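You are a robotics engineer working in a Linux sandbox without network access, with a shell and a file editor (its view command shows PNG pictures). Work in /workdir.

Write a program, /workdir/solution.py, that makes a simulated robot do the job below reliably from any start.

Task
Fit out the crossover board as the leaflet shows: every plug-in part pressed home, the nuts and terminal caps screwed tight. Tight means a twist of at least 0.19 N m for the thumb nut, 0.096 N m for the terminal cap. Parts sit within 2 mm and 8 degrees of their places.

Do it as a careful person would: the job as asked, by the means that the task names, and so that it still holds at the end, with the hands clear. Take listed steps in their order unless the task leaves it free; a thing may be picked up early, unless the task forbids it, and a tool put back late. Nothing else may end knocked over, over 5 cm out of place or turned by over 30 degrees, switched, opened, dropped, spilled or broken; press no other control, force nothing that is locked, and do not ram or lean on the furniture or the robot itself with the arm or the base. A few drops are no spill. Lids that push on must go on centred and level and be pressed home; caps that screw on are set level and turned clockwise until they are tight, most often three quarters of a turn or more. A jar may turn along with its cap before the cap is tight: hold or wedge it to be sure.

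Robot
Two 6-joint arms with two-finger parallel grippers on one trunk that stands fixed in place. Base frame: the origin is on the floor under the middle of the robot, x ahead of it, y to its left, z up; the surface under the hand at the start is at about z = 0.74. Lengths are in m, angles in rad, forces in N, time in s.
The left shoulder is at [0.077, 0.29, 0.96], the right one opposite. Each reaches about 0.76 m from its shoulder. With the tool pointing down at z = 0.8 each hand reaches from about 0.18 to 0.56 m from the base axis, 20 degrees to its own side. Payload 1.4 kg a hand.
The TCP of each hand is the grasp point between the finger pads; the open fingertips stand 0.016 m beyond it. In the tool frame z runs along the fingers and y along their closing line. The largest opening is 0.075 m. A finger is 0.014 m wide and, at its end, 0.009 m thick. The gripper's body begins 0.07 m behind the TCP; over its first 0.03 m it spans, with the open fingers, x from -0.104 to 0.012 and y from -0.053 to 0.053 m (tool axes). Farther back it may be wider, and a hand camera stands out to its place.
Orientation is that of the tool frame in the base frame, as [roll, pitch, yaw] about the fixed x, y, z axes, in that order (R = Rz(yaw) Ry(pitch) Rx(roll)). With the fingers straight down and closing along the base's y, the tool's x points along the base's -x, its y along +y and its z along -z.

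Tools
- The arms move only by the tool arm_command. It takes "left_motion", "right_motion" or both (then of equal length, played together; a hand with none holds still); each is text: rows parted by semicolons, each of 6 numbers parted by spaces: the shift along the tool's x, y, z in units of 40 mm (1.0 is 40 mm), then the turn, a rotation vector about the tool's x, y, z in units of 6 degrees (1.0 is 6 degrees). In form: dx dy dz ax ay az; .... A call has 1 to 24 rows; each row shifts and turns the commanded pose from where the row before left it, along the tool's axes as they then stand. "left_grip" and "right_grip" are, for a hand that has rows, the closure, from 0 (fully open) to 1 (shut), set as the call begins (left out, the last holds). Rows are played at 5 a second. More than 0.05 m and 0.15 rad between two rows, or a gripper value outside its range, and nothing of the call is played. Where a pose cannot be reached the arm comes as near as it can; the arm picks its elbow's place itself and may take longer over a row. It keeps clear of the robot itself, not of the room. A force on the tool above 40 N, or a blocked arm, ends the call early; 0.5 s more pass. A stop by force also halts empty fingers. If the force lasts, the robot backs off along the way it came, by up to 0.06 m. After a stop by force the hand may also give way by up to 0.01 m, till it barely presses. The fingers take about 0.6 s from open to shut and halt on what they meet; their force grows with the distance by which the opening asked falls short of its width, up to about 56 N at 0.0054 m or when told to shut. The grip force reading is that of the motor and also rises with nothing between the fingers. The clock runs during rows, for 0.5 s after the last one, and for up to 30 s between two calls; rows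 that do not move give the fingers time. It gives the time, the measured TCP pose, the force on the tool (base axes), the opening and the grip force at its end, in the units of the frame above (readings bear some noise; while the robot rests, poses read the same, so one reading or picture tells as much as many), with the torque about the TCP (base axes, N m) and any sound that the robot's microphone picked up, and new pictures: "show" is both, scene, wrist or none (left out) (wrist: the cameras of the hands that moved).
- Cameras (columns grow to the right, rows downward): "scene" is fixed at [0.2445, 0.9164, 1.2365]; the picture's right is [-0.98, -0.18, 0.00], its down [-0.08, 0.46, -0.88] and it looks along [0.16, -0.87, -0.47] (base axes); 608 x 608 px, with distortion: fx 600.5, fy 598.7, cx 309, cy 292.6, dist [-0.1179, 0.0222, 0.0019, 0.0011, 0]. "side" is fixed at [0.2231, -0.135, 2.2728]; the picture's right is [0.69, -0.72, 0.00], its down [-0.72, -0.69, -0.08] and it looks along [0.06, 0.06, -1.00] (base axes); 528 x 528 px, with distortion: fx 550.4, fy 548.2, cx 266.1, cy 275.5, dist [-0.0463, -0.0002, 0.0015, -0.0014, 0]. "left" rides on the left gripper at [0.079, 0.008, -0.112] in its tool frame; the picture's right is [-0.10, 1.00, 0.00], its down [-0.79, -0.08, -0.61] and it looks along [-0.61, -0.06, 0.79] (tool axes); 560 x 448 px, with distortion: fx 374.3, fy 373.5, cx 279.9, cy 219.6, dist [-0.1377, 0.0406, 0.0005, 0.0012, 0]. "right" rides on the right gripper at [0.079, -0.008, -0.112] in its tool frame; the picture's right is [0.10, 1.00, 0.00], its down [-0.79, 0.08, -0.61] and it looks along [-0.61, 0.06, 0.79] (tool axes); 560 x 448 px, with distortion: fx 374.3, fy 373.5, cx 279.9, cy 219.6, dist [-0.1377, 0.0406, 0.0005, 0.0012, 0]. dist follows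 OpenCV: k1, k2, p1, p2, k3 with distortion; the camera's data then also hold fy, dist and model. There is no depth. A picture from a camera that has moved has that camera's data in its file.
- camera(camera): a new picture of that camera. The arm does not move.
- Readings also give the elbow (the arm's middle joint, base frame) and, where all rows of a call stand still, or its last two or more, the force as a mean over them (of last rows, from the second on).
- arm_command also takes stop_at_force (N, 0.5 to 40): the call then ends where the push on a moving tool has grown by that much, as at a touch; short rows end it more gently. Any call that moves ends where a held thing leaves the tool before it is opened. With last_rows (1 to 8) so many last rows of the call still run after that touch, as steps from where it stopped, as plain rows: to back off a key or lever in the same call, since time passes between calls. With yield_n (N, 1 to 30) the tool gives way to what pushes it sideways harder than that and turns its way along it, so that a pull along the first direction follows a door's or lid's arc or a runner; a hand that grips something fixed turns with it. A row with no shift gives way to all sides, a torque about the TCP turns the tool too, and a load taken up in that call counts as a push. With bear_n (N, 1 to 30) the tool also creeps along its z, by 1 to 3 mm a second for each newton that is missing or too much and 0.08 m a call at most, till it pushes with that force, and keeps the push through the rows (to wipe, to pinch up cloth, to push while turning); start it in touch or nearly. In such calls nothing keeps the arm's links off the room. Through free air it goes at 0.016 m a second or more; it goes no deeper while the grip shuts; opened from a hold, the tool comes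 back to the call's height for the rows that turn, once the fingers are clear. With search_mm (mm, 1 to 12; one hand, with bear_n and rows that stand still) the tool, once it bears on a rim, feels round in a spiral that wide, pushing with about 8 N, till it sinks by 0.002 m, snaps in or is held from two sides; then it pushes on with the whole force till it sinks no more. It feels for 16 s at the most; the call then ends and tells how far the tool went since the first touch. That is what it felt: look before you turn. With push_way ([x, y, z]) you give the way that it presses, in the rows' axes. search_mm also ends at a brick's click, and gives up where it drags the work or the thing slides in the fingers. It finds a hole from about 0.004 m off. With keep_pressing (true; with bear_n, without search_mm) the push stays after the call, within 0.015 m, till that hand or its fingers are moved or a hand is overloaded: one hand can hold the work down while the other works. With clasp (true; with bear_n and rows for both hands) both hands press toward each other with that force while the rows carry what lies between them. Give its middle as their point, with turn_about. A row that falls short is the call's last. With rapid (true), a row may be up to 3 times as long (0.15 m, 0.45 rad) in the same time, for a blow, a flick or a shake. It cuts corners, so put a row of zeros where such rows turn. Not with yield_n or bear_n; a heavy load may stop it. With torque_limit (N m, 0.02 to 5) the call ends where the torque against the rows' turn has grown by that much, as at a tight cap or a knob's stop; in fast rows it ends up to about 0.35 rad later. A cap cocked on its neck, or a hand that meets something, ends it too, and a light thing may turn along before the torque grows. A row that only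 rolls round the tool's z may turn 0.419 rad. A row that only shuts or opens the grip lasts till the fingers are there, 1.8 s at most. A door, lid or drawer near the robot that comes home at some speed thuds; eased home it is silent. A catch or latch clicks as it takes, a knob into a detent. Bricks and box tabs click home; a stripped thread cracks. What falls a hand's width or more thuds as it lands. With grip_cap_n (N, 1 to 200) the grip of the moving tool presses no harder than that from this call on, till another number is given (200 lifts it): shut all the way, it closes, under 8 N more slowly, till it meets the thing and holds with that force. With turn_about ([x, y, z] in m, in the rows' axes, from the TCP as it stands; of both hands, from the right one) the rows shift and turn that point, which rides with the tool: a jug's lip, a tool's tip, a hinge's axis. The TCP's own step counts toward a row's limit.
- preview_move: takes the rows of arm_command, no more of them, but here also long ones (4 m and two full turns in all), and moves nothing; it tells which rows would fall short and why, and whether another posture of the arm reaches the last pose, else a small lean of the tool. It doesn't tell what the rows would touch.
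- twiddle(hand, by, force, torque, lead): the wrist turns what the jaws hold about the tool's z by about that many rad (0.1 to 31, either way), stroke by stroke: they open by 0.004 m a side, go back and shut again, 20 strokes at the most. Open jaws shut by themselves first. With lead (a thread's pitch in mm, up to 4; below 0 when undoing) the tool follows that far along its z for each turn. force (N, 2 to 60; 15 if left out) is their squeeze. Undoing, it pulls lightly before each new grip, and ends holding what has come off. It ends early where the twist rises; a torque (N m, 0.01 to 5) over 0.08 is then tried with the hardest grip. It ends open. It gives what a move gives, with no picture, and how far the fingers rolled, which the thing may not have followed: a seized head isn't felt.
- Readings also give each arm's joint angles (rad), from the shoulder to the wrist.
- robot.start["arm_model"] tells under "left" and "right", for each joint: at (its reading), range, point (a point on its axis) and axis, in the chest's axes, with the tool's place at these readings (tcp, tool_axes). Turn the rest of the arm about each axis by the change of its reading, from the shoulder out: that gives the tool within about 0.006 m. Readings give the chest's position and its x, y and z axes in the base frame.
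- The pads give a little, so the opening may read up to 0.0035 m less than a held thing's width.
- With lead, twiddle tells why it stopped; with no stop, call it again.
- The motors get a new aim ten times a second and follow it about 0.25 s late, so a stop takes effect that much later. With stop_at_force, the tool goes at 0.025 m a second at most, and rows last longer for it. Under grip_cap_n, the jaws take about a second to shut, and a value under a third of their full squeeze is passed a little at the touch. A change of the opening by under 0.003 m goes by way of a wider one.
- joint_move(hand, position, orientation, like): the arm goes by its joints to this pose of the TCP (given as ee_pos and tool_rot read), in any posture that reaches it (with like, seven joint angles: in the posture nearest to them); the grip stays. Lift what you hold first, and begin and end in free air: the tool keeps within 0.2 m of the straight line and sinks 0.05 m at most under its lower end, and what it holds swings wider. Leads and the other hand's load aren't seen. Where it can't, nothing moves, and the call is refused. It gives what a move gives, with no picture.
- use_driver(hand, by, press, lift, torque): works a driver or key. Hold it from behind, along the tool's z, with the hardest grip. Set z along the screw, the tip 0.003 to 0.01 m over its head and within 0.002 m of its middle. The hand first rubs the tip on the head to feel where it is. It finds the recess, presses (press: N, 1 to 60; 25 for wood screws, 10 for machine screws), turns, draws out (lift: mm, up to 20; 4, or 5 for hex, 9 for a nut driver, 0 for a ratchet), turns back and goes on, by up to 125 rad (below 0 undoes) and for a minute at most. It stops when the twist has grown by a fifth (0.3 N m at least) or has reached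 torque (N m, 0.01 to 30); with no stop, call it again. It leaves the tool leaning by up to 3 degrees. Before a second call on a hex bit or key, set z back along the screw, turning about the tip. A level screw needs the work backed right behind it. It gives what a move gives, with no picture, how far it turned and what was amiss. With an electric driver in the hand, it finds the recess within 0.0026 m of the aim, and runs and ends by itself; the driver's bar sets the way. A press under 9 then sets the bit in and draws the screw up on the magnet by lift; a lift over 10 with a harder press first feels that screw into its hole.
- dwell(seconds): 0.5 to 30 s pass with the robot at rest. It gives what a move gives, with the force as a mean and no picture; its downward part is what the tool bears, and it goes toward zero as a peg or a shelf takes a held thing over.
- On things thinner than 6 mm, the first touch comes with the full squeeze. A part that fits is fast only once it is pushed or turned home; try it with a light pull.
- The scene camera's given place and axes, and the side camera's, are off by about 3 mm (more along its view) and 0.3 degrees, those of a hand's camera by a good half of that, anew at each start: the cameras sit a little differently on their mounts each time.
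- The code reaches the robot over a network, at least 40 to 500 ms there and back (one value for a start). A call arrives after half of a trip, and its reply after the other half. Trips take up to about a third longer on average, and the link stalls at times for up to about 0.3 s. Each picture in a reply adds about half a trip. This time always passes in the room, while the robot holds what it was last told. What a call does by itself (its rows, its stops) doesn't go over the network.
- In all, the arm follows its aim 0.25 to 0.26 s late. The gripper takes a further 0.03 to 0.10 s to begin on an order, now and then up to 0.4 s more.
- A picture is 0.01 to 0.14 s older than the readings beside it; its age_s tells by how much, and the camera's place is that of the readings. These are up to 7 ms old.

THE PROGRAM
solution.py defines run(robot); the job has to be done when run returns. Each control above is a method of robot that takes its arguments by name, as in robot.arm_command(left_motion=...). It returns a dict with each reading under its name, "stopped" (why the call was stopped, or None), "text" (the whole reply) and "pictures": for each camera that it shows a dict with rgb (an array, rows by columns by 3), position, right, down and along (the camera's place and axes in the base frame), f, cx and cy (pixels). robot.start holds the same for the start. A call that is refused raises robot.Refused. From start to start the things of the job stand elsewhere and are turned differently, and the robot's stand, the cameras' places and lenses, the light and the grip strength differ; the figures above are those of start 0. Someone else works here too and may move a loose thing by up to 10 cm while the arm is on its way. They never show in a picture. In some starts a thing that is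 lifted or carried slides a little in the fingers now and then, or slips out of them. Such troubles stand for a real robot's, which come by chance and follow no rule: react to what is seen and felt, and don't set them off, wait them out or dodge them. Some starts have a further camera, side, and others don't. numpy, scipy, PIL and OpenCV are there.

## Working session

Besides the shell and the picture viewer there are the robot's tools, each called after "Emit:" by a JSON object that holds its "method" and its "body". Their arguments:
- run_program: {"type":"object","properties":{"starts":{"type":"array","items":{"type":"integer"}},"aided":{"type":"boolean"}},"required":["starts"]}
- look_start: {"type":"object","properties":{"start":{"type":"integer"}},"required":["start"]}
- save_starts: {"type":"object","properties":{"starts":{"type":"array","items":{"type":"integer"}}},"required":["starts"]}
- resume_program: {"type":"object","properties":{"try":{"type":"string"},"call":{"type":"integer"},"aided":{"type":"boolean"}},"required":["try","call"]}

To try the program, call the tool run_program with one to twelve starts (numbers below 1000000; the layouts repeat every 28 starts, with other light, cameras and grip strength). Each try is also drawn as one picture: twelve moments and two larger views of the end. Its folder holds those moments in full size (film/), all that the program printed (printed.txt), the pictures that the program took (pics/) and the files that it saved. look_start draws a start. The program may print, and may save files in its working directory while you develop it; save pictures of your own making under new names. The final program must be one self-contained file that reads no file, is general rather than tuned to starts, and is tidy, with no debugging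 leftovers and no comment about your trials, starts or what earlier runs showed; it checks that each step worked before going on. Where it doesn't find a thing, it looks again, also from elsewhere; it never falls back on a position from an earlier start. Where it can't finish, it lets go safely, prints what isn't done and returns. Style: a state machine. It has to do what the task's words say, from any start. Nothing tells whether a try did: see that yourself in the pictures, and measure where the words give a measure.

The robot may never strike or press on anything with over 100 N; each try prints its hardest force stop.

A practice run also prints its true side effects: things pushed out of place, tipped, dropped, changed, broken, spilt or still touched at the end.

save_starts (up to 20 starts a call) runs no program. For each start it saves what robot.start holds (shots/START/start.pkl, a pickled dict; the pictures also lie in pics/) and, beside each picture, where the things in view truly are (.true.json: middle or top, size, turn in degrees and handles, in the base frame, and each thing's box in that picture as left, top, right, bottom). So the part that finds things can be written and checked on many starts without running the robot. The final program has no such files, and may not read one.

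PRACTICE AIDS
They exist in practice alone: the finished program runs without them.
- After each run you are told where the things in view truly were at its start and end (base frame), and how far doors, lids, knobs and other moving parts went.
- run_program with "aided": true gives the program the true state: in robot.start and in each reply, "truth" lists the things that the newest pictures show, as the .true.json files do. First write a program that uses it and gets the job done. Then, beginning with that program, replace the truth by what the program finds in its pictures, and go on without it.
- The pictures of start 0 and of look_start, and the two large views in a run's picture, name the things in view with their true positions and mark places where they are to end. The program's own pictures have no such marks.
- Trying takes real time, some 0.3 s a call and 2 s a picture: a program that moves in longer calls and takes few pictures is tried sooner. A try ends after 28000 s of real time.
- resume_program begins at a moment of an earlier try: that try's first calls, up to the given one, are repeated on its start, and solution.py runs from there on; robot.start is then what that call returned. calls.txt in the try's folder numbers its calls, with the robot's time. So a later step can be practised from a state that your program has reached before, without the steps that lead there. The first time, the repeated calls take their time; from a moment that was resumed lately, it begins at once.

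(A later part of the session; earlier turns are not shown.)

Emit:
{"method": "run_program", "body": {"starts": [112,113,114,115,116,117,118,119,120,121,122,123], "aided": true}}

```text
start 112: the program ran to its end; ended at 1949 s after 820 calls; force stops 0; side effects: none; picture: runs/036_start112/film.png
truly, at the start (base frame, m): large coil middle [0.318, -0.516, 0.753], turned -157.0 degrees; medium coil middle [0.6, -0.279, 0.751], turned -36.0 degrees; small coil middle [0.274, 0.015, 0.749], turned 57.0 degrees; film capacitor middle [0.568, 0.109, 0.748], turned -114.0 degrees; box capacitor middle [0.404, 0.336, 0.746], turned 35.0 degrees; film capacitor middle [0.309, 0.473, 0.748], turned -93.0 degrees; can capacitor middle [0.298, 0.167, 0.751], turned 23.0 degrees; cement resistor middle [0.555, 0.01, 0.746], turned 111.0 degrees; power resistor middle [0.485, 0.428, 0.746], turned 67.0 degrees; cement resistor middle [0.286, 0.251, 0.746], turned -66.0 degrees; tweeter fuse middle [0.496, 0.342, 0.745], turned -126.0 degrees; link plug middle [0.573, 0.217, 0.746], turned 45.0 degrees; load plug middle [0.354, 0.142, 0.764], turned -105.0 degrees; thumb nut middle [0.522, -0.435, 0.746], turned 71.0 degrees; thumb nut middle [0.33, -0.271, 0.746], turned -98.0 degrees; thumb nut middle [0.457, -0.222, 0.746], turned 87.0 degrees
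truly, at the end (base frame, m): large coil middle [0.455, 0.075, 0.769], turned -143.0 degrees; medium coil middle [0.454, -0.01, 0.767], turned 0.0 degrees; small coil middle [0.454, -0.085, 0.765], turned 163.0 degrees; film capacitor middle [0.39, 0.085, 0.774], turned 90.0 degrees; box capacitor middle [0.39, 0.035, 0.771], turned 90.0 degrees; film capacitor middle [0.39, -0.015, 0.773], turned -90.0 degrees; can capacitor middle [0.39, -0.065, 0.777], turned 90.0 degrees; cement resistor middle [0.338, 0.085, 0.774], turned -90.0 degrees; power resistor middle [0.338, 0.035, 0.776], turned 90.0 degrees; cement resistor middle [0.338, -0.015, 0.774], turned 90.0 degrees; tweeter fuse middle [0.338, -0.07, 0.771], turned 90.0 degrees; link plug middle [0.39, -0.108, 0.772], turned 90.0 degrees; load plug middle [0.338, -0.135, 0.772], turned -90.0 degrees; thumb nut middle [0.455, 0.075, 0.788], turned 124.0 degrees; thumb nut middle [0.455, -0.01, 0.784], turned 81.0 degrees; thumb nut middle [0.455, -0.085, 0.78], turned -102.0 degrees
FIT: the medium coil has moved in the fingers

start 113: the program ran to its end; ended at 2218 s after 881 calls; force stops 0; side effects: none; picture: runs/036_start113/film.png
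truly, at the start (base frame, m): large coil middle [0.419, -0.329, 0.753], turned 83.0 degrees; medium coil middle [0.589, -0.353, 0.751], turned -110.0 degrees; small coil middle [0.587, -0.143, 0.749], turned 42.0 degrees; film capacitor middle [0.584, 0.25, 0.748], turned -80.0 degrees; box capacitor middle [0.607, 0.047, 0.746], turned -113.0 degrees; film capacitor middle [0.68, 0.489, 0.748], turned 12.0 degrees; can capacitor middle [0.505, 0.193, 0.761], turned 155.0 degrees; cement resistor middle [0.436, 0.421, 0.746], turned 83.0 degrees; power resistor middle [0.349, 0.415, 0.746], turned -105.0 degrees; cement resistor middle [0.667, 0.325, 0.746], turned 62.0 degrees; tweeter fuse middle [0.351, 0.229, 0.745], turned -128.0 degrees; link plug middle [0.602, 0.501, 0.746], turned 162.0 degrees; load plug middle [0.538, 0.464, 0.749], turned -98.0 degrees; thumb nut middle [0.364, -0.187, 0.746], turned -165.0 degrees; thumb nut middle [0.36, -0.417, 0.746], turned 17.0 degrees; thumb nut middle [0.483, -0.212, 0.746], turned -106.0 degrees
truly, at the end (base frame, m): large coil middle [0.505, 0.125, 0.769], turned -171.0 degrees; medium coil middle [0.505, 0.039, 0.767], turned 87.0 degrees; small coil middle [0.506, -0.035, 0.765], turned -153.0 degrees; film capacitor middle [0.44, 0.035, 0.774], turned -90.0 degrees; box capacitor middle [0.44, 0.085, 0.771], turned -90.0 degrees; film capacitor middle [0.44, 0.135, 0.774], turned 90.0 degrees; can capacitor middle [0.44, -0.015, 0.777], turned 90.0 degrees; cement resistor middle [0.388, 0.135, 0.774], turned -90.0 degrees; power resistor middle [0.388, 0.085, 0.776], turned 90.0 degrees; cement resistor middle [0.388, 0.035, 0.774], turned 90.0 degrees; tweeter fuse middle [0.388, -0.02, 0.771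], turned -90.0 degrees; link plug middle [0.44, -0.058, 0.772], turned -90.0 degrees; load plug middle [0.388, -0.085, 0.772], turned -90.0 degrees; thumb nut middle [0.505, 0.04, 0.784], turned -94.0 degrees; thumb nut middle [0.505, 0.125, 0.788], turned 153.0 degrees; thumb nut middle [0.505, -0.035, 0.78], turned 51.0 degrees
FIT: a move was stopped in row 8 (right hand): the held thing left the tool; the commanded pose is now the measured one
FIT: the small coil has moved in the fingers
PICK: the part has slipped out of the fingers

start 114: the program ran to its end; ended at 2039 s after 840 calls; force stops 0; side effects: none; picture: runs/036_start114/film.png
truly, at the start (base frame, m): large coil middle [0.409, -0.268, 0.753], turned 164.0 degrees; medium coil middle [0.572, -0.288, 0.751], turned 22.0 degrees; small coil middle [0.502, -0.419, 0.749], turned -24.0 degrees; film capacitor middle [0.627, -0.077, 0.748], turned 13.0 degrees; box capacitor middle [0.395, 0.359, 0.746], turned 70.0 degrees; film capacitor middle [0.4, 0.501, 0.748], turned -164.0 degrees; can capacitor middle [0.607, 0.274, 0.751], turned -3.0 degrees; cement resistor middle [0.392, 0.298, 0.746], turned 131.0 degrees; power resistor middle [0.674, 0.361, 0.746], turned 142.0 degrees; cement resistor middle [0.499, 0.457, 0.746], turned 48.0 degrees; tweeter fuse middle [0.639, 0.185, 0.745], turned 25.0 degrees; link plug middle [0.501, 0.175, 0.746], turned 48.0 degrees; load plug middle [0.36, 0.122, 0.749], turned -84.0 degrees; thumb nut middle [0.456, -0.353, 0.746], turned -61.0 degrees; thumb nut middle [0.386, -0.506, 0.746], turned 79.0 degrees; thumb nut middle [0.577, -0.204, 0.746], turned 79.0 degrees
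truly, at the end (base frame, m): large coil middle [0.555, 0.076, 0.769], turned 141.0 degrees; medium coil middle [0.555, -0.009, 0.767], turned 35.0 degrees; small coil middle [0.555, -0.085, 0.765], turned 12.0 degrees; film capacitor middle [0.49, 0.085, 0.774], turned -90.0 degrees; box capacitor middle [0.49, 0.035, 0.771], turned 90.0 degrees; film capacitor middle [0.49, -0.015, 0.774], turned -90.0 degrees; can capacitor middle [0.49, -0.065, 0.777], turned -90.0 degrees; cement resistor middle [0.438, 0.085, 0.774], turned -90.0 degrees; power resistor middle [0.438, 0.035, 0.776], turned 90.0 degrees; cement resistor middle [0.438, -0.015, 0.774], turned 90.0 degrees; tweeter fuse middle [0.438, -0.07, 0.771], turned -90.0 degrees; link plug middle [0.49, -0.108, 0.772], turned -90.0 degrees; load plug middle [0.438, -0.135, 0.772], turned 90.0 degrees; thumb nut middle [0.555, -0.085, 0.78], turned -43.0 degrees; thumb nut middle [0.555, -0.01, 0.784], turned 103.0 degrees; thumb nut middle [0.555, 0.075, 0.788], turned 37.0 degrees

start 115: the program ran to its end; ended at 1846 s after 747 calls; force stops 0; side effects: none; picture: runs/036_start115/film.png
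truly, at the start (base frame, m): large coil middle [0.64, -0.314, 0.753], turned 80.0 degrees; medium coil middle [0.544, -0.162, 0.751], turned 134.0 degrees; small coil middle [0.44, -0.32, 0.749], turned 53.0 degrees; film capacitor middle [0.513, 0.195, 0.748], turned -33.0 degrees; box capacitor middle [0.278, -0.05, 0.746], turned 92.0 degrees; film capacitor middle [0.341, 0.517, 0.748], turned 28.0 degrees; can capacitor middle [0.299, 0.28, 0.751], turned 27.0 degrees; cement resistor middle [0.591, 0.22, 0.746], turned -61.0 degrees; power resistor middle [0.557, 0.418, 0.746], turned 30.0 degrees; cement resistor middle [0.405, 0.17, 0.746], turned -21.0 degrees; tweeter fuse middle [0.295, 0.366, 0.745], turned -21.0 degrees; link plug middle [0.514, 0.318, 0.746], turned -35.0 degrees; load plug middle [0.273, 0.049, 0.749], turned -173.0 degrees; thumb nut middle [0.539, -0.014, 0.746], turned -122.0 degrees; thumb nut middle [0.446, -0.224, 0.746], turned 32.0 degrees; thumb nut middle [0.374, -0.271, 0.746], turned 76.0 degrees
truly, at the end (base frame, m): large coil middle [0.454, 0.074, 0.769], turned 81.0 degrees; medium coil middle [0.455, -0.011, 0.767], turned 171.0 degrees; small coil middle [0.454, -0.085, 0.765], turned -81.0 degrees; film capacitor middle [0.39, 0.085, 0.774], turned 90.0 degrees; box capacitor middle [0.39, 0.035, 0.771], turned -90.0 degrees; film capacitor middle [0.39, -0.015, 0.774], turned -90.0 degrees; can capacitor middle [0.39, -0.065, 0.777], turned 90.0 degrees; cement resistor middle [0.338, 0.085, 0.774], turned -90.0 degrees; power resistor middle [0.338, 0.035, 0.776], turned -90.0 degrees; cement resistor middle [0.338, -0.015, 0.774], turned 90.0 degrees; tweeter fuse middle [0.338, -0.07, 0.771], turned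 90.0 degrees; link plug middle [0.39, -0.108, 0.772], turned -90.0 degrees; load plug middle [0.338, -0.135, 0.772], turned -90.0 degrees; thumb nut middle [0.455, -0.085, 0.78], turned -48.0 degrees; thumb nut middle [0.455, -0.01, 0.784], turned 88.0 degrees; thumb nut middle [0.455, 0.075, 0.788], turned 81.0 degrees

start 116: the program ran to its end; ended at 1317 s after 499 calls; force stops 0; side effects: xo nut0 is still touched; picture: runs/036_start116/film.png
truly, at the start (base frame, m): large coil middle [0.426, -0.529, 0.753], turned -43.0 degrees; medium coil middle [0.317, -0.309, 0.751], turned -30.0 degrees; small coil middle [0.516, -0.502, 0.749], turned -76.0 degrees; film capacitor middle [0.592, 0.182, 0.748], turned 82.0 degrees; box capacitor middle [0.32, 0.346, 0.746], turned -122.0 degrees; film capacitor middle [0.535, 0.133, 0.748], turned 73.0 degrees; can capacitor middle [0.62, 0.237, 0.751], turned 6.0 degrees; cement resistor middle [0.345, 0.246, 0.746], turned 22.0 degrees; power resistor middle [0.316, 0.094, 0.746], turned -80.0 degrees; cement resistor middle [0.57, 0.309, 0.746], turned 154.0 degrees; tweeter fuse middle [0.342, 0.147, 0.745], turned -93.0 degrees; link plug middle [0.595, -0.002, 0.746], turned 160.0 degrees; load plug middle [0.327, -0.167, 0.749], turned -175.0 degrees; thumb nut middle [0.327, -0.08, 0.746], turned 158.0 degrees; thumb nut middle [0.414, -0.279, 0.746], turned 13.0 degrees; thumb nut middle [0.348, -0.421, 0.746], turned -27.0 degrees
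truly, at the end (base frame, m): large coil middle [0.504, 0.025, 0.769], turned -6.0 degrees; medium coil middle [0.504, -0.06, 0.767], turned -105.0 degrees; small coil middle [0.504, -0.135, 0.765], turned -31.0 degrees; film capacitor middle [0.592, 0.182, 0.748], turned 82.0 degrees; box capacitor middle [0.32, 0.346, 0.746], turned -122.0 degrees; film capacitor middle [0.535, 0.133, 0.748], turned 73.0 degrees; can capacitor middle [0.569, 0.266, 0.751], turned 152.0 degrees; cement resistor middle [0.345, 0.246, 0.746], turned 22.0 degrees; power resistor middle [0.316, 0.094, 0.746], turned -80.0 degrees; cement resistor middle [0.57, 0.309, 0.746], turned 154.0 degrees; tweeter fuse middle [0.342, 0.147, 0.745], turned -93.0 degrees; link plug middle [0.595, -0.002, 0.746], turned 160.0 degrees; load plug middle [0.327, -0.167, 0.749], turned -175.0 degrees; thumb nut middle [0.505, -0.135, 0.78], turned 147.0 degrees; thumb nut middle [0.523, 0.043, 0.788], turned -55.0 degrees; thumb nut middle [0.505, -0.06, 0.784], turned 51.0 degrees
FIT: the thumb nut does not sit as it should
FIT: the thumb nut does not sit as it should
FIT: the thumb nut does not go in
FIT: the thumb nut does not go in
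FIT: the thumb nut does not go in
FIT: the thumb nut does not go in
TIGHTEN: the thumb nut does not sit as it should
TIGHTEN: the thumb nut does not sit as it should
TIGHTEN: the thumb nut does not sit as it should
TIGHTEN: the thumb nut does not sit as it should
TIGHTEN: the thumb nut does not sit as it should
TIGHTEN: the thumb nut is not on its stud
ABORT

start 117: the program ran to its end; ended at 2360 s after 866 calls; force stops 0; side effects: none; picture: runs/036_start117/film.png
truly, at the start (base frame, m): large coil middle [0.424, -0.6, 0.753], turned -139.0 degrees; medium coil middle [0.428, -0.453, 0.751], turned -34.0 degrees; small coil middle [0.51, -0.399, 0.749], turned 171.0 degrees; film capacitor middle [0.584, -0.056, 0.748], turned 174.0 degrees; box capacitor middle [0.618, 0.024, 0.746], turned 59.0 degrees; film capacitor middle [0.537, 0.096, 0.748], turned 2.0 degrees; can capacitor middle [0.582, 0.339, 0.751], turned 40.0 degrees; cement resistor middle [0.517, 0.427, 0.746], turned -165.0 degrees; power resistor middle [0.338, 0.203, 0.746], turned 49.0 degrees; cement resistor middle [0.367, 0.095, 0.75], turned 3.0 degrees; tweeter fuse middle [0.593, 0.195, 0.745], turned 179.0 degrees; link plug middle [0.341, 0.302, 0.746], turned 136.0 degrees; load plug middle [0.325, -0.034, 0.749], turned 85.0 degrees; thumb nut middle [0.362, -0.359, 0.746], turned 75.0 degrees; thumb nut middle [0.498, -0.297, 0.746], turned -4.0 degrees; thumb nut middle [0.588, -0.265, 0.746], turned -127.0 degrees
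truly, at the end (base frame, m): large coil middle [0.504, 0.024, 0.769], turned -89.0 degrees; medium coil middle [0.505, -0.061, 0.767], turned 41.0 degrees; small coil middle [0.504, -0.135, 0.765], turned 37.0 degrees; film capacitor middle [0.44, -0.065, 0.774], turned 90.0 degrees; box capacitor middle [0.44, -0.015, 0.771], turned 90.0 degrees; film capacitor middle [0.44, 0.035, 0.774], turned -90.0 degrees; can capacitor middle [0.44, -0.115, 0.777], turned 90.0 degrees; cement resistor middle [0.388, 0.035, 0.774], turned -90.0 degrees; power resistor middle [0.388, -0.015, 0.776], turned 90.0 degrees; cement resistor middle [0.388, -0.065, 0.774], turned -90.0 degrees; tweeter fuse middle [0.388, -0.12, 0.771], turned -90.0 degrees; link plug middle [0.44, -0.158, 0.772], turned -90.0 degrees; load plug middle [0.388, -0.185, 0.772], turned -90.0 degrees; thumb nut middle [0.505, 0.025, 0.788], turned -157.0 degrees; thumb nut middle [0.505, -0.135, 0.78], turned 54.0 degrees; thumb nut middle [0.505, -0.06, 0.784], turned -52.0 degrees
PICK: the fingers have missed the large coil

start 118: the program ran to its end; ended at 2206 s after 989 calls; force stops 0; side effects: none; picture: runs/036_start118/film.png
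truly, at the start (base frame, m): large coil middle [0.458, -0.332, 0.753], turned -93.0 degrees; medium coil middle [0.265, -0.172, 0.751], turned -29.0 degrees; small coil middle [0.706, -0.35, 0.749], turned -54.0 degrees; film capacitor middle [0.529, -0.037, 0.748], turned 106.0 degrees; box capacitor middle [0.295, 0.18, 0.746], turned -132.0 degrees; film capacitor middle [0.286, 0.264, 0.748], turned -19.0 degrees; can capacitor middle [0.493, 0.266, 0.751], turned -5.0 degrees; cement resistor middle [0.543, 0.309, 0.746], turned 121.0 degrees; power resistor middle [0.502, 0.398, 0.746], turned -4.0 degrees; cement resistor middle [0.288, 0.122, 0.746], turned 155.0 degrees; tweeter fuse middle [0.559, 0.41, 0.745], turned 166.0 degrees; link plug middle [0.625, 0.206, 0.746], turned 95.0 degrees; load plug middle [0.492, 0.106, 0.749], turned -31.0 degrees; thumb nut middle [0.361, -0.275, 0.746], turned 3.0 degrees; thumb nut middle [0.535, -0.312, 0.746], turned -10.0 degrees; thumb nut middle [0.388, -0.53, 0.746], turned 137.0 degrees
truly, at the end (base frame, m): large coil middle [0.455, 0.025, 0.769], turned 121.0 degrees; medium coil middle [0.455, -0.061, 0.767], turned 128.0 degrees; small coil middle [0.455, -0.135, 0.765], turned 163.0 degrees; film capacitor middle [0.39, 0.035, 0.774], turned 90.0 degrees; box capacitor middle [0.39, -0.015, 0.771], turned -90.0 degrees; film capacitor middle [0.39, -0.065, 0.774], turned -90.0 degrees; can capacitor middle [0.39, -0.115, 0.777], turned -90.0 degrees; cement resistor middle [0.338, -0.065, 0.774], turned -90.0 degrees; power resistor middle [0.338, -0.015, 0.776], turned 90.0 degrees; cement resistor middle [0.338, 0.035, 0.774], turned 90.0 degrees; tweeter fuse middle [0.338, -0.12, 0.771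], turned 90.0 degrees; link plug middle [0.39, -0.158, 0.773], turned -90.0 degrees; load plug middle [0.338, -0.185, 0.772], turned -90.0 degrees; thumb nut middle [0.455, 0.025, 0.788], turned 4.0 degrees; thumb nut middle [0.455, -0.06, 0.784], turned 174.0 degrees; thumb nut middle [0.455, -0.135, 0.78], turned -163.0 degrees
FIT: a move was stopped in row 8 (right hand): the held thing left the tool; the commanded pose is now the measured one
TIGHTEN: the thumb nut is not on its stud
DECIDE: the fingers have missed the box capacitor
FIT: a move was stopped in row 5 (right hand): the held thing left the tool; the commanded pose is now the measured one
DECIDE: a move was stopped in row 2 (right hand): the arm was blocked; the commanded pose is now the measured one
DECIDE: the fingers have missed the tweeter fuse
DECIDE: the fingers have missed the tweeter fuse
DECIDE: the fingers have missed the tweeter fuse

start 119: the program ran to its end; ended at 2178 s after 976 calls; force stops 0; side effects: none; picture: runs/036_start119/film.png
truly, at the start (base frame, m): large coil middle [0.457, -0.242, 0.753], turned 9.0 degrees; medium coil middle [0.656, -0.281, 0.751], turned 164.0 degrees; small coil middle [0.375, 0.023, 0.749], turned -68.0 degrees; film capacitor middle [0.666, 0.414, 0.748], turned 73.0 degrees; box capacitor middle [0.505, 0.325, 0.746], turned 177.0 degrees; film capacitor middle [0.607, 0.279, 0.748], turned 47.0 degrees; can capacitor middle [0.407, 0.204, 0.751], turned -131.0 degrees; cement resistor middle [0.622, 0.206, 0.746], turned 134.0 degrees; power resistor middle [0.709, 0.332, 0.746], turned 143.0 degrees; cement resistor middle [0.485, 0.245, 0.746], turned 97.0 degrees; tweeter fuse middle [0.391, 0.267, 0.745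], turned -39.0 degrees; link plug middle [0.392, 0.453, 0.746], turned 165.0 degrees; load plug middle [0.498, 0.511, 0.749], turned 77.0 degrees; thumb nut middle [0.464, -0.423, 0.746], turned 127.0 degrees; thumb nut middle [0.619, -0.018, 0.746], turned 42.0 degrees; thumb nut middle [0.456, -0.153, 0.746], turned -163.0 degrees
truly, at the end (base frame, m): large coil middle [0.555, 0.125, 0.769], turned 94.0 degrees; medium coil middle [0.556, 0.04, 0.767], turned -160.0 degrees; small coil middle [0.555, -0.035, 0.765], turned -37.0 degrees; film capacitor middle [0.49, 0.035, 0.774], turned 90.0 degrees; box capacitor middle [0.49, 0.085, 0.771], turned 90.0 degrees; film capacitor middle [0.49, 0.135, 0.774], turned -90.0 degrees; can capacitor middle [0.49, -0.015, 0.777], turned -90.0 degrees; cement resistor middle [0.438, 0.035, 0.774], turned 90.0 degrees; power resistor middle [0.438, 0.085, 0.776], turned -90.0 degrees; cement resistor middle [0.438, 0.135, 0.774], turned -90.0 degrees; tweeter fuse middle [0.438, -0.02, 0.771], turned -90.0 degrees; link plug middle [0.49, -0.058, 0.772], turned -90.0 degrees; load plug middle [0.438, -0.085, 0.772], turned 90.0 degrees; thumb nut middle [0.555, 0.125, 0.788], turned 2.0 degrees; thumb nut middle [0.555, 0.04, 0.784], turned 10.0 degrees; thumb nut middle [0.555, -0.035, 0.78], turned 149.0 degrees

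start 120: the program ran to its end; ended at 1903 s after 791 calls; force stops 0; side effects: none; picture: runs/036_start120/film.png
truly, at the start (base frame, m): large coil middle [0.413, -0.33, 0.753], turned -55.0 degrees; medium coil middle [0.362, -0.428, 0.751], turned -95.0 degrees; small coil middle [0.595, -0.045, 0.749], turned -113.0 degrees; film capacitor middle [0.588, 0.444, 0.748], turned 68.0 degrees; box capacitor middle [0.596, 0.194, 0.746], turned 88.0 degrees; film capacitor middle [0.328, 0.134, 0.755], turned -152.0 degrees; can capacitor middle [0.529, 0.283, 0.751], turned 147.0 degrees; cement resistor middle [0.347, 0.229, 0.746], turned 60.0 degrees; power resistor middle [0.614, 0.141, 0.746], turned 5.0 degrees; cement resistor middle [0.589, 0.263, 0.746], turned 94.0 degrees; tweeter fuse middle [0.628, 0.316, 0.745], turned 99.0 degrees; link plug middle [0.329, -0.026, 0.746], turned 27.0 degrees; load plug middle [0.473, 0.503, 0.749], turned -113.0 degrees; thumb nut middle [0.547, -0.243, 0.746], turned -54.0 degrees; thumb nut middle [0.633, -0.283, 0.746], turned 119.0 degrees; thumb nut middle [0.566, -0.476, 0.746], turned 89.0 degrees
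truly, at the end (base frame, m): large coil middle [0.505, 0.075, 0.769], turned -67.0 degrees; medium coil middle [0.504, -0.01, 0.767], turned 13.0 degrees; small coil middle [0.505, -0.085, 0.765], turned -103.0 degrees; film capacitor middle [0.44, 0.085, 0.774], turned 90.0 degrees; box capacitor middle [0.44, 0.035, 0.771], turned -90.0 degrees; film capacitor middle [0.44, -0.015, 0.774], turned 90.0 degrees; can capacitor middle [0.44, -0.065, 0.777], turned -90.0 degrees; cement resistor middle [0.388, -0.015, 0.774], turned -90.0 degrees; power resistor middle [0.388, 0.035, 0.776], turned 90.0 degrees; cement resistor middle [0.388, 0.085, 0.774], turned -90.0 degrees; tweeter fuse middle [0.388, -0.07, 0.771], turned -90.0 degrees; link plug middle [0.44, -0.108, 0.772], turned -90.0 degrees; load plug middle [0.388, -0.135, 0.772], turned -90.0 degrees; thumb nut middle [0.505, -0.01, 0.784], turned -35.0 degrees; thumb nut middle [0.505, 0.075, 0.788], turned 169.0 degrees; thumb nut middle [0.505, -0.085, 0.78], turned -168.0 degrees
FIT: the large coil has moved in the fingers
PICK: the small coil is not where it was

start 121: the program ran to its end; ended at 1941 s after 842 calls; force stops 0; side effects: none; picture: runs/036_start121/film.png
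truly, at the start (base frame, m): large coil middle [0.412, -0.185, 0.753], turned -46.0 degrees; medium coil middle [0.324, -0.222, 0.751], turned 78.0 degrees; small coil middle [0.534, -0.208, 0.749], turned 29.0 degrees; film capacitor middle [0.23, 0.318, 0.748], turned -59.0 degrees; box capacitor middle [0.484, 0.3, 0.746], turned 160.0 degrees; film capacitor middle [0.256, 0.363, 0.748], turned -13.0 degrees; can capacitor middle [0.334, 0.294, 0.751], turned -23.0 degrees; cement resistor middle [0.539, 0.185, 0.746], turned -167.0 degrees; power resistor middle [0.514, 0.426, 0.746], turned -131.0 degrees; cement resistor middle [0.243, 0.241, 0.746], turned 95.0 degrees; tweeter fuse middle [0.428, 0.322, 0.745], turned -121.0 degrees; link plug middle [0.464, 0.597, 0.746], turned -73.0 degrees; load plug middle [0.215, 0.037, 0.749], turned 130.0 degrees; thumb nut middle [0.313, -0.104, 0.746], turned -146.0 degrees; thumb nut middle [0.298, -0.4, 0.746], turned 172.0 degrees; thumb nut middle [0.518, 0.113, 0.746], turned 165.0 degrees
truly, at the end (base frame, m): large coil middle [0.405, 0.176, 0.769], turned -42.0 degrees; medium coil middle [0.404, 0.09, 0.767], turned -65.0 degrees; small coil middle [0.405, 0.015, 0.765], turned 52.0 degrees; film capacitor middle [0.34, 0.185, 0.774], turned 90.0 degrees; box capacitor middle [0.34, 0.135, 0.771], turned 90.0 degrees; film capacitor middle [0.34, 0.085, 0.774], turned 90.0 degrees; can capacitor middle [0.34, 0.035, 0.777], turned -90.0 degrees; cement resistor middle [0.288, 0.085, 0.774], turned -90.0 degrees; power resistor middle [0.288, 0.135, 0.776], turned 90.0 degrees; cement resistor middle [0.288, 0.185, 0.774], turned -90.0 degrees; tweeter fuse middle [0.288, 0.03, 0.771], turned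 -90.0 degrees; link plug middle [0.34, -0.008, 0.772], turned 90.0 degrees; load plug middle [0.288, -0.035, 0.772], turned 90.0 degrees; thumb nut middle [0.405, 0.015, 0.78], turned -115.0 degrees; thumb nut middle [0.405, 0.175, 0.788], turned -121.0 degrees; thumb nut middle [0.405, 0.09, 0.784], turned -35.0 degrees
FIT: a move was stopped in row 9 (right hand): the held thing left the tool; the commanded pose is now the measured one

start 122: the program ran to its end; ended at 2688 s after 1131 calls; force stops 0; side effects: none; picture: runs/036_start122/film.png
truly, at the start (base frame, m): large coil middle [0.374, -0.375, 0.753], turned 108.0 degrees; medium coil middle [0.264, -0.33, 0.751], turned -146.0 degrees; small coil middle [0.288, -0.145, 0.749], turned 31.0 degrees; film capacitor middle [0.253, 0.419, 0.748], turned -171.0 degrees; box capacitor middle [0.49, 0.469, 0.746], turned -170.0 degrees; film capacitor middle [0.258, 0.35, 0.748], turned -106.0 degrees; can capacitor middle [0.493, 0.57, 0.751], turned -99.0 degrees; cement resistor middle [0.511, 0.363, 0.746], turned -85.0 degrees; power resistor middle [0.298, 0.646, 0.746], turned -132.0 degrees; cement resistor middle [0.36, 0.285, 0.755], turned 180.0 degrees; tweeter fuse middle [0.487, 0.304, 0.745], turned 100.0 degrees; link plug middle [0.342, 0.588, 0.746], turned -90.0 degrees; load plug middle [0.263, 0.504, 0.749], turned -93.0 degrees; thumb nut middle [0.444, -0.12, 0.746], turned 36.0 degrees; thumb nut middle [0.323, -0.074, 0.746], turned -22.0 degrees; thumb nut middle [0.51, 0.078, 0.746], turned -45.0 degrees
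truly, at the end (base frame, m): large coil middle [0.405, 0.225, 0.769], turned 123.0 degrees; medium coil middle [0.404, 0.14, 0.767], turned -65.0 degrees; small coil middle [0.405, 0.066, 0.765], turned -121.0 degrees; film capacitor middle [0.34, 0.235, 0.774], turned -90.0 degrees; box capacitor middle [0.34, 0.185, 0.771], turned 90.0 degrees; film capacitor middle [0.34, 0.135, 0.774], turned 90.0 degrees; can capacitor middle [0.34, 0.085, 0.777], turned -90.0 degrees; cement resistor middle [0.288, 0.235, 0.774], turned 90.0 degrees; power resistor middle [0.288, 0.185, 0.776], turned 90.0 degrees; cement resistor middle [0.288, 0.135, 0.774], turned -90.0 degrees; tweeter fuse middle [0.288, 0.08, 0.771], turned 90.0 degrees; link plug middle [0.34, 0.042, 0.772], turned -90.0 degrees; load plug middle [0.288, 0.015, 0.772], turned -90.0 degrees; thumb nut middle [0.405, 0.14, 0.784], turned 150.0 degrees; thumb nut middle [0.405, 0.065, 0.78], turned 143.0 degrees; thumb nut middle [0.405, 0.225, 0.788], turned 131.0 degrees
DECIDE: the fingers have missed the thumb nut
DECIDE: the fingers have missed the thumb nut
DECIDE: the fingers have missed the thumb nut
DECIDE: the fingers have missed the thumb nut
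FIT: the thumb nut does not go in
FIT: the thumb nut does not go in
FIT: the thumb nut does not go in
DECIDE: the fingers have missed the thumb nut

start 123: the program ran to its end; ended at 2174 s after 868 calls; force stops 0; side effects: none; picture: runs/036_start123/film.png
truly, at the start (base frame, m): large coil middle [0.35, -0.344, 0.753], turned 152.0 degrees; medium coil middle [0.379, -0.457, 0.751], turned 163.0 degrees; small coil middle [0.526, -0.393, 0.749], turned 58.0 degrees; film capacitor middle [0.303, 0.407, 0.748], turned 45.0 degrees; box capacitor middle [0.594, 0.285, 0.746], turned -124.0 degrees; film capacitor middle [0.36, 0.491, 0.748], turned -170.0 degrees; can capacitor middle [0.529, 0.099, 0.751], turned -79.0 degrees; cement resistor middle [0.407, 0.16, 0.752], turned -132.0 degrees; power resistor middle [0.292, 0.179, 0.746], turned -29.0 degrees; cement resistor middle [0.397, 0.391, 0.746], turned -80.0 degrees; tweeter fuse middle [0.504, 0.219, 0.745], turned 55.0 degrees; link plug middle [0.568, 0.227, 0.746], turned 165.0 degrees; load plug middle [0.266, 0.0, 0.749], turned -27.0 degrees; thumb nut middle [0.633, -0.235, 0.746], turned 92.0 degrees; thumb nut middle [0.425, -0.205, 0.746], turned 15.0 degrees; thumb nut middle [0.37, -0.262, 0.746], turned -162.0 degrees
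truly, at the end (base frame, m): large coil middle [0.455, 0.075, 0.769], turned -90.0 degrees; medium coil middle [0.454, -0.01, 0.767], turned 67.0 degrees; small coil middle [0.455, -0.086, 0.765], turned 96.0 degrees; film capacitor middle [0.39, -0.015, 0.774], turned 90.0 degrees; box capacitor middle [0.39, 0.035, 0.771], turned -90.0 degrees; film capacitor middle [0.39, 0.085, 0.774], turned -90.0 degrees; can capacitor middle [0.39, -0.065, 0.777], turned -90.0 degrees; cement resistor middle [0.338, -0.015, 0.774], turned 90.0 degrees; power resistor middle [0.338, 0.035, 0.776], turned 90.0 degrees; cement resistor middle [0.338, 0.085, 0.774], turned -90.0 degrees; tweeter fuse middle [0.338, -0.07, 0.771], turned 90.0 degrees; link plug middle [0.39, -0.108, 0.772], turned 90.0 degrees; load plug middle [0.338, -0.135, 0.772], turned 90.0 degrees; thumb nut middle [0.455, -0.085, 0.78], turned -141.0 degrees; thumb nut middle [0.455, -0.01, 0.784], turned 8.0 degrees; thumb nut middle [0.455, 0.075, 0.788], turned 173.0 degrees
FIT: the large coil has moved in the fingers
FIT: the thumb nut does not go in
FIT: the thumb nut does not go in
FIT: the thumb nut does not go in
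FIT: the thumb nut does not go in
PICK: the fingers have missed the link plug
```

```bash
cd /workdir; cat dev/trace.py | sed -n 1,140p
```

```text
def _wrap(cls, name, after=None, before=None):
    old = getattr(cls, name)
    def new(self, *a, **k):
        note = before(self, *a, **k) if before else None
        out = old(self, *a, **k)
        if after: after(self, out, note, *a, **k)
        return out
    setattr(cls, name, new)
def _at(m): return f'#{m.robot.count}'
def _r(x, n=1): return np.round(np.array(x, float), n).tolist()
def _step(j, state):
    log(f'{_at(j.rig)} t{getattr(j.rig, "clock", 0):.0f} cpu{time.process_time():.0f} {state.name}', j.place.kind.name if j.place and state.name in ('LOCATE', 'TIGHTEN', 'SEARCH') else '') if state.name != 'CHOOSE' else 0
_wrap(Job, 'step', before=_step)
def _call(m, out, note, *a, **k):
    m.clock = out['clock']; m.reply = out
    x = [l.strip() for l in out['text'].splitlines() if 'heard' in l or 'out of reach' in l]
    if x or (out['stopped'] and 'torque grew' not in out['stopped']): log('   ', _at(m), x, out['stopped'] or '')
_wrap(Rig, 'call', _call)
_wrap(Looker, 'take_stock', lambda m, o, n, area, v: log('    stock', len(v), [(p.kind.name[:6], _r(p.pose[:2, 3], 0), _r(p.score)) for p in m.loose() if np.all((p.pose[:2, 3] > area[0]) & (p.pose[:2, 3] < area[1]))]))
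_wrap(Looker, 'measure', lambda m, o, n, p, v, l: log('    measure', p.kind.name, len(v), o, _r(p.pose[:3, 3]), 'up', _r(p.pose[2, :3], 2), 'score', _r(p.score - 1, 2), 'rough' * bool(p.rough), 'oriented' * bool(p.oriented)))
_refit, _RIG, _FITS = refit, [], open('fits.pkl', 'wb')
_wrap(Rig, '__init__', lambda m, *a: _RIG.append(m))
def refit(kind, view, pose, spread, solids=()):
    o = _refit(kind, view, pose, spread, solids); m = _RIG[0]; arm = m.holder
    log('    refit', _at(m), _r(o[1], 2), _r(show(inv(pose) @ o[0])))
    base = m.calibration.arms['base']
    T = sorted([t for t in m.robot.last.get('truth') or [] if t['name'] == kind.name], key=lambda t: norm(apply(base, 1000 * np.array(t['centre'])) - pose[:3, 3]))
    pickle.dump(dict(n=m.robot.count, kind=kind.name, seq=getattr(view, 'seq', None), lens=dict(f=view.focal[0], fy=view.focal[1], cx=view.centre[0], cy=view.centre[1], dist=view.dist), view=view.pose, free=np.packbits(view.free), hands=[(h.pose, h.opening) for h in view.hands], prior=pose, spread=spread, post=o[0], support=o[1], tool=arm and arm.pose, own=bool(arm) and norm(view.eye - (arm.pose @ arm.mount)[:3, 3]) < 3, truth=T[0] if T else None, base=base, solids=[(s.pose, s.half, s.round) for s in solids]), _FITS); _FITS.flush()
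    return o
_roll = roll_evidence
def roll_evidence(view, pose, rolls):
    o = _roll(view, pose, rolls)
    log('      roll', None if o is None else (_r(o.max(), 2), np.argmax(o) / 2, _true(_RIG[0], CAN, pose @ rolls[np.argmax(o)])))
    return o
_wrap(Handler, 'pick_up', before=lambda m, arm, p, g: log('    pick', arm.side, 'closing', _r(g[:3, 1], 2), 'z', _r(g[:3, 2], 2), 'at', _r(g[:3, 3]), 'down', _r((p.pose @ g)[2, 2], 2)))
_wrap(Handler, 'take', lambda m, o, n, arm, p, w, *a: log('    took', _at(m), arm.side, _r(w), _r(arm.opening)))
_wrap(Handler, 'hand_over', before=lambda m, arm, g: log('    pass', 'closing', _r(g[:3, 1], 2), 'z', _r(g[:3, 2], 2), 'at', _r(g[:3, 3])))
_wrap(Handler, 'examine', lambda m, o, n, arm: log('    examined', _r(show(inv(n) @ arm.load.in_hand))), lambda m, arm: arm.load.in_hand)
_wrap(Handler, 'lay_aside', lambda m, o, n, *a: log('    laid', _r(n.pose[:3, 3])), lambda m, arm: arm.load)
def _settle(m, o, n, arm, pose):
    if norm(o) > 1.5: log('    settle', _at(m), _r(o))
_wrap(Rig, 'settle', _settle)
def _true(m, kind, pose):
    T = m.robot.last.get('truth') or []
    base = m.calibration.arms['base']
    middle = apply(pose, np.array([0, 0, -4.0 * bool(kind.pitch)]))
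    T = [(apply(base, 1000 * np.array(t['centre'])) - middle, t) for t in T if t['name'] == kind.name]
    if not T: return ''
    d, t = min(T, key=lambda e: norm(e[0]))
    yaw = wrap(t['yaw'] + np.arctan2(base[1, 0], base[0, 0]) / DEG - np.arctan2(pose[1, 1], pose[0, 1]) / DEG, 180)
    return f"TRUE {_r(d)} yaw {yaw:.0f} tilt {t['tilt']} vs {np.arccos(np.clip(pose[2, 2], -1, 1)) / DEG:.0f}"
def _td(m, o, n, arm, pose, spot, *a):
    off, z = m.offset(arm, pose); log('    touch', _at(m), 'aim', _r(spot * [1, 1, 57.3]), 'got', _r(off * [1, 1, 57.3]), 'z', _r(z), _true(m, arm.load.kind, arm.pose @ arm.load.in_hand))
_fp, _LAST = fit_part, [0]
def fit_part(*a, **k):
    o = _fp(*a, **k)
    if 'radii' in k: _LAST[0] = o[1]
    return o
def _ch(m, o, n, arm, view, *a, **k):
    log('      hold', _r(_LAST[0], 2), 'MOVED' * bool(o), 'UNSTEADY' * (not arm.load.steady), _r(show(arm.load.in_hand @ inv(n) if 0 else inv(n) @ arm.load.in_hand)), _true(m, arm.load.kind, arm.pose @ arm.load.in_hand))
_wrap(Handler, 'check_hold', _ch, lambda m, arm, *a, **k: arm.load.in_hand.copy())
_te = top_evidence
def top_evidence(kind, views, poses, solids=()):
    o = _te(kind, views, poses, solids)
    if kind is not CAN and (len(views) == 1 or kind.torque) and _RIG[0].robot.count > 1 and sys._getframe(2).f_code.co_name != 'sight': log('      top', _r(o))
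    return o
def _vw(m, o, n, arm, picture): o.seq = picture.get('seq')
_wrap(Rig, 'view', _vw)
_wrap(Rig, 'anchor', before=lambda m, arm: arm.adrift and log('    anchor', _at(m), arm.side, _r(arm.slack * 1e3, 0)))
def _rp(m, o, n, paths, *a, **k):
    for arm, path in paths.items():
        miss = norm((forward(arm.joints) - forward(path[-1]))[:3, 3])
        if miss > 6: log('    short', _at(m), arm.side, _r(miss), _r(arm.slack * 1e3, 0))
_wrap(Mover, 'run_paths', _rp)
_wrap(Fitter, 'touch_down', _td)
def _ph(m, o, n, arm, pose):
    off, z = m.offset(arm, pose); log('      press', o, _r(off * [1, 1, 57.3]), 'z', _r(z), _true(m, arm.load.kind, arm.pose @ arm.load.in_hand))
_wrap(Fitter, 'press_home', _ph)
def _lg(m, arm):
    pl = min(PLACES, key=lambda p: norm(p.pose[:3, 3] - (arm.pose @ arm.load.in_hand)[:3, 3]))
    log('    release', arm.side, 'off', _r((arm.pose @ arm.load.in_hand)[:3, 3] - pl.pose[:3, 3]), 'tool x', _r(arm.pose[:3, 0], 2), 'z', _r(arm.pose[:3, 2], 2))
_wrap(Handler, 'let_go', before=_lg)
def _sw(m, o, n, arm, pose, grasp, a, b, **k):
    if o['stopped'] or (b < a and (k.get('push') or k.get('speed'))): log('    swing', _at(m), arm.side, _r((a - b) / DEG), 'got', _r(m.swung(arm, pose, grasp) / DEG), 'z', _r(pose[2, 3]), 'tilt', _r(grasp[2, 2], 2), 'op', _r(arm.opening), 'stopped' * bool(o['stopped']))
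_wrap(Fitter, 'swing', _sw)
def _wr(m, o, n, arm, pose, grasp, span, torque): log('      wrench', _at(m), o, _r(torque, 2))
_wrap(Fitter, 'wrench', _wr)
def _seen(m, o, n, part, views):
    solids = BOARD + m.things(part)
    pose, s, _ = fit_part(part.kind, views, part.pose, spread_along(np.eye(4), [1, 1, 3], [1, 1, 2]), solids)
    log('    seen', part.kind.name[:6], o, len(views), _r(s, 2), _r(likeness(part.kind, pose, views, solids), 2), _r(pose[:3, 3] - part.pose[:3, 3]), 'h', _r(part.pose[2, 3] - part.place.pose[2, 3]), _true(m, part.kind, part.pose))
_wrap(Looker, 'is_seated', _seen)
def _hover(m, o, n, arm, view, solids): m.learned = o
_wrap(Rig, 'learn', _hover)
_wrap(Fitter, 'find_way_in', before=lambda m, arm, place, pose: log('    hover', arm.side, 'learned', m.learned, 'trim', _r(show(arm.trim)), 'tool z', _r(arm.pose[:3, 2], 2)))
def show(T): v = untwist(T); return np.r_[v[:3], v[3:] / DEG]
_print = print
_BAD = []
def print(*a): log('!!!', *a); _print(*a); _BAD.append(a)
_jstep = Job.step
def _limited(j, state):
    if (len(_BAD) > 11 or j.rig.robot.count > 1400) and state is not State.FINISH:
        log('ABORT'); _print('ABORT'); return State.END
    return _jstep(j, state)
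Job.step = _limited
def run(robot):
    job = Job(Recorder(robot))
    try: job.run()
    except Exception: log(traceback.format_exc()); _print('CRASH')
    import resource; log('end', job.rig.robot.count, job.rig.clock, time.process_time(), resource.getrusage(resource.RUSAGE_SELF).ru_maxrss // 1024, 'MB')
```

```bash
cd /workdir; grep -n "" runs/036_start116/log.txt | awk -F: '$1>0' | grep -n -i "nut" | head -5; wc -l runs/036_start116/log.txt; grep -n "STATE\|^[A-Z]" runs/036_start116/log.txt | cut -c1-150 | sed -n 1,140p
```

```text
57:57:#109 t250 cpu16 LOCATE thumb nut
59:59:    measure thumb nut 2 True [-36.4, -199.4, -11.9] up [0.0, 0.01, 1.0] score 1.72  oriented
79:79:!!! FIT: the thumb nut does not sit as it should
81:81:#135 t301 cpu18 LOCATE thumb nut
83:83:    measure thumb nut 2 True [-102.4, -342.6, -9.2] up [-0.01, 0.0, 1.0] score 1.79  oriented
355 runs/036_start116/log.txt
354:ABORT
```

```bash
cd /workdir; sed -n 55,130p runs/036_start116/log.txt | cut -c1-190
```

```text
    release right off [-0.3, -0.1, 0.2] tool x [-0.26, 0.97, -0.01] z [0.0, -0.01, -1.0]
    seen small  True 1 0.7 0.8 [-0.5, 0.2, 0.2] h 0.0 TRUE [-1.5, 1.1, 0.8] yaw 14 tilt 0 vs 0
#109 t250 cpu16 LOCATE thumb nut
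      top [10.0, 0.0, 0.0]
    measure thumb nut 2 True [-36.4, -199.4, -11.9] up [0.0, 0.01, 1.0] score 1.72  oriented
      top [13.4, 11.6]
    measure black terminal cap 2 True [1.3, -250.7, -8.2] up [0.01, -0.0, 1.0] score 1.32  
#112 t256 cpu17 PICK 
    pick right closing [-0.87, 0.5, 0.0] z [0.25, 0.43, -0.87] at [-4.3, -7.4, 15.2] down -0.87
    refit #113 0.72 [2.1, 2.9, 0.6, -0.1, -0.1, -0.0]
    settle #117 [-1.7, -0.2, -0.8]
    took #121 right [26.0, 26.0] 24.3
    refit #122 0.66 [0.0, 0.2, 1.1, -0.7, 0.4, -0.0]
      hold 0.67   [0.2, 0.5, 0.9, -0.1, 0.1, -0.0] TRUE [-2.2, -2.9, 2.6] yaw -77 tilt 0 vs 1
#122 t273 cpu17 DECIDE 
#122 t273 cpu17 FIT 
    refit #124 0.7 [0.1, 0.2, -0.5, 1.4, -0.8, 0.0]
      hold 0.7   [-0.0, -0.1, -0.2, -0.1, 0.0, 0.0] TRUE [-1.1, -2.2, 3.2] yaw -77 tilt 1 vs 1
    hover right learned True trim [-0.4, -0.1, 0.1, 0.1, -0.0, 0.0] tool z [-0.0, 0.48, -0.88]
    touch #125 aim [0.0, 0.0, 0.0] got [-3.0, 1.0, -0.0] z 6.9 TRUE [-1.0, -2.3, 3.4] yaw -77 tilt 0 vs 1
    swing #126 right 105.0 got 104.8 z 39.4 tilt -0.87 op 24.3 
    release right off [0.5, -1.4, 7.6] tool x [-0.84, 0.23, -0.5] z [0.48, -0.13, -0.87]
    seen thumb  False 1 0.32 0.55 [0.2, 0.8, 0.0] h 6.9 TRUE [-9.1, 3.0, -1.6] yaw -13 tilt 49 vs 0
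    seen thumb  False 3 0.34 0.46 [-1.3, -0.1, 2.1] h 6.9 TRUE [-8.7, 2.7, -1.7] yaw -13 tilt 49 vs 0
!!! FIT: the thumb nut does not sit as it should
#134 t300 cpu18 RECOVER 
#135 t301 cpu18 LOCATE thumb nut
      top [13.7, 0.0, 0.0]
    measure thumb nut 2 True [-102.4, -342.6, -9.2] up [-0.01, 0.0, 1.0] score 1.79  oriented
#138 t308 cpu18 PICK 
    pick right closing [1.0, 0.0, 0.0] z [0.0, -0.5, -0.86] at [0.0, 8.3, 14.3] down -0.87
    refit #140 0.74 [0.1, 0.0, -0.0, -0.2, -0.1, 0.1]
    took #146 right [26.0, 26.0] 24.5
    refit #147 0.71 [0.0, -0.5, 0.8, 2.0, 0.3, 0.0]
      hold 0.62   [-0.1, -0.4, 0.6, -0.2, 0.0, 0.0] TRUE [0.3, 2.2, -0.3] yaw 66 tilt 2 vs 1
#147 t320 cpu18 DECIDE 
#147 t320 cpu18 FIT 
    refit #149 0.78 [0.0, -0.5, 0.0, 1.5, 0.5, 0.0]
      hold 0.74   [0.0, -0.2, 0.2, 0.2, 0.1, -0.0] TRUE [-0.7, 0.5, 1.4] yaw 65 tilt 1 vs 0
    hover right learned True trim [-0.4, 0.4, 0.1, 0.0, 0.0, 0.0] tool z [-0.0, 0.49, -0.87]
    touch #150 aim [0.0, 0.0, 0.0] got [-7.7, -9.8, 0.5] z 21.9 TRUE [-0.4, 1.0, 2.4] yaw 66 tilt 5 vs 4
    touch #151 aim [3.9, 3.9, -0.3] got [-1.5, -3.5, -0.1] z 22.2 TRUE [-0.2, 0.2, 3.0] yaw 65 tilt 4 vs 3
    touch #152 aim [4.0, 3.9, -0.2] got [0.3, -2.4, 0.0] z 21.9 TRUE [-0.4, 0.2, 3.3] yaw 66 tilt 3 vs 2
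    touch #153 aim [3.8, 4.1, -0.2] got [-2.0, -4.0, 0.2] z 21.8 TRUE [0.3, 0.7, 3.4] yaw 66 tilt 4 vs 3
    touch #154 aim [3.9, 4.1, -0.3] got [-0.6, -2.5, -0.1] z 21.9 TRUE [0.6, -0.8, 3.3] yaw 65 tilt 4 vs 2
    touch #155 aim [3.9, 4.3, -0.3] got [1.2, -1.5, -0.1] z 21.7 TRUE [0.5, -0.8, 3.5] yaw 65 tilt 4 vs 2
    touch #156 aim [3.3, 4.3, -0.2] got [-3.6, -2.9, 0.0] z 21.5 TRUE [0.7, -0.2, 3.7] yaw 66 tilt 5 vs 3
    touch #157 aim [3.9, 4.3, -0.2] got [3.9, 3.7, -0.2] z 7.3 TRUE [1.2, -0.6, 2.9] yaw 66 tilt 5 vs 0
    touch #158 aim [1.9, 2.7, -0.1] got [3.4, 4.0, -0.2] z 7.0 TRUE [0.7, -0.3, 3.2] yaw 66 tilt 5 vs 0
    swing #159 right 105.0 got 104.9 z 39.5 tilt -0.87 op 24.5 
    release right off [-0.9, 1.1, 7.8] tool x [-0.84, 0.23, -0.5] z [0.48, -0.13, -0.87]
    seen thumb  False 1 0.0 0.0 [0.0, 0.0, 0.0] h 7.0 TRUE [-0.7, 0.7, -0.8] yaw -44 tilt 0 vs 0
    seen thumb  False 3 0.0 0.0 [0.0, 0.0, 0.0] h 7.0 TRUE [-0.6, 0.8, -0.7] yaw -44 tilt 0 vs 0
!!! FIT: the thumb nut does not sit as it should
#167 t382 cpu19 RECOVER 
#168 t384 cpu19 LOCATE thumb nut
      top [11.5, 0.0, 0.0]
    measure thumb nut 2 True [-122.5, -0.4, -9.9] up [-0.0, -0.0, 1.0] score 1.29  oriented
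#171 t390 cpu19 PICK 
    pick left closing [0.26, 0.97, 0.0] z [0.33, -0.09, -0.94] at [-5.5, 1.5, 15.5] down -0.94
    refit #173 0.82 [0.3, 0.2, 0.1, -0.1, 0.1, 0.1]
    took #181 left [26.0, 26.0] 24.5
    refit #182 0.79 [-0.4, 0.2, 0.2, 0.4, 1.4, 0.0]
      hold 0.76   [-0.1, 0.1, -0.1, 0.0, 0.1, 0.0] TRUE [-1.1, -0.3, 0.5] yaw 68 tilt 0 vs 0
#182 t406 cpu20 DECIDE 
#182 t406 cpu20 FIT 
    refit #184 0.82 [0.1, -0.0, -0.1, 0.4, 1.3, -0.0]
      hold 0.79   [0.0, -0.0, 0.0, 0.1, 0.2, -0.0] TRUE [-0.9, 0.2, 0.6] yaw 68 tilt 0 vs 0
    hover left learned True trim [0.0, -0.5, -0.1, 0.0, 0.0, -0.0] tool z [0.3, 0.17, -0.94]
    touch #185 aim [0.0, 0.0, 0.0] got [-1.3, -0.9, -0.2] z 17.2 TRUE [-1.4, 0.4, 2.1] yaw 68 tilt 0 vs 1
    touch #186 aim [1.1, 0.8, 0.1] got [-0.8, -0.6, -0.0] z 17.0 TRUE [-1.6, 0.8, 3.4] yaw 68 tilt 1 vs 1
    touch #187 aim [2.0, 1.5, 0.1] got [0.0, 2.6, -0.4] z 17.2 TRUE [-0.9, 0.9, 2.1] yaw 68 tilt 0 vs 0
    touch #188 aim [2.6, 0.1, 0.3] got [0.9, 1.5, 0.1] z 17.0 TRUE [-1.3, 1.1, 2.3] yaw 68 tilt 0 vs 0
    touch #189 aim [2.8, -1.6, 0.3] got [0.6, 0.2, 0.1] z 16.8 TRUE [-1.0, 1.2, 2.6] yaw 68 tilt 0 vs 0
    touch #190 aim [2.8, -2.9, 0.2] got [0.6, -0.5, -0.2] z 16.9 TRUE [-1.5, 0.7, 2.4] yaw 67 tilt 0 vs 0
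    touch #191 aim [0.3, -0.8, 0.3] got [0.4, -0.2, 0.3] z 17.1 TRUE [-1.1, 0.6, 2.3] yaw 68 tilt 0 vs 0
```

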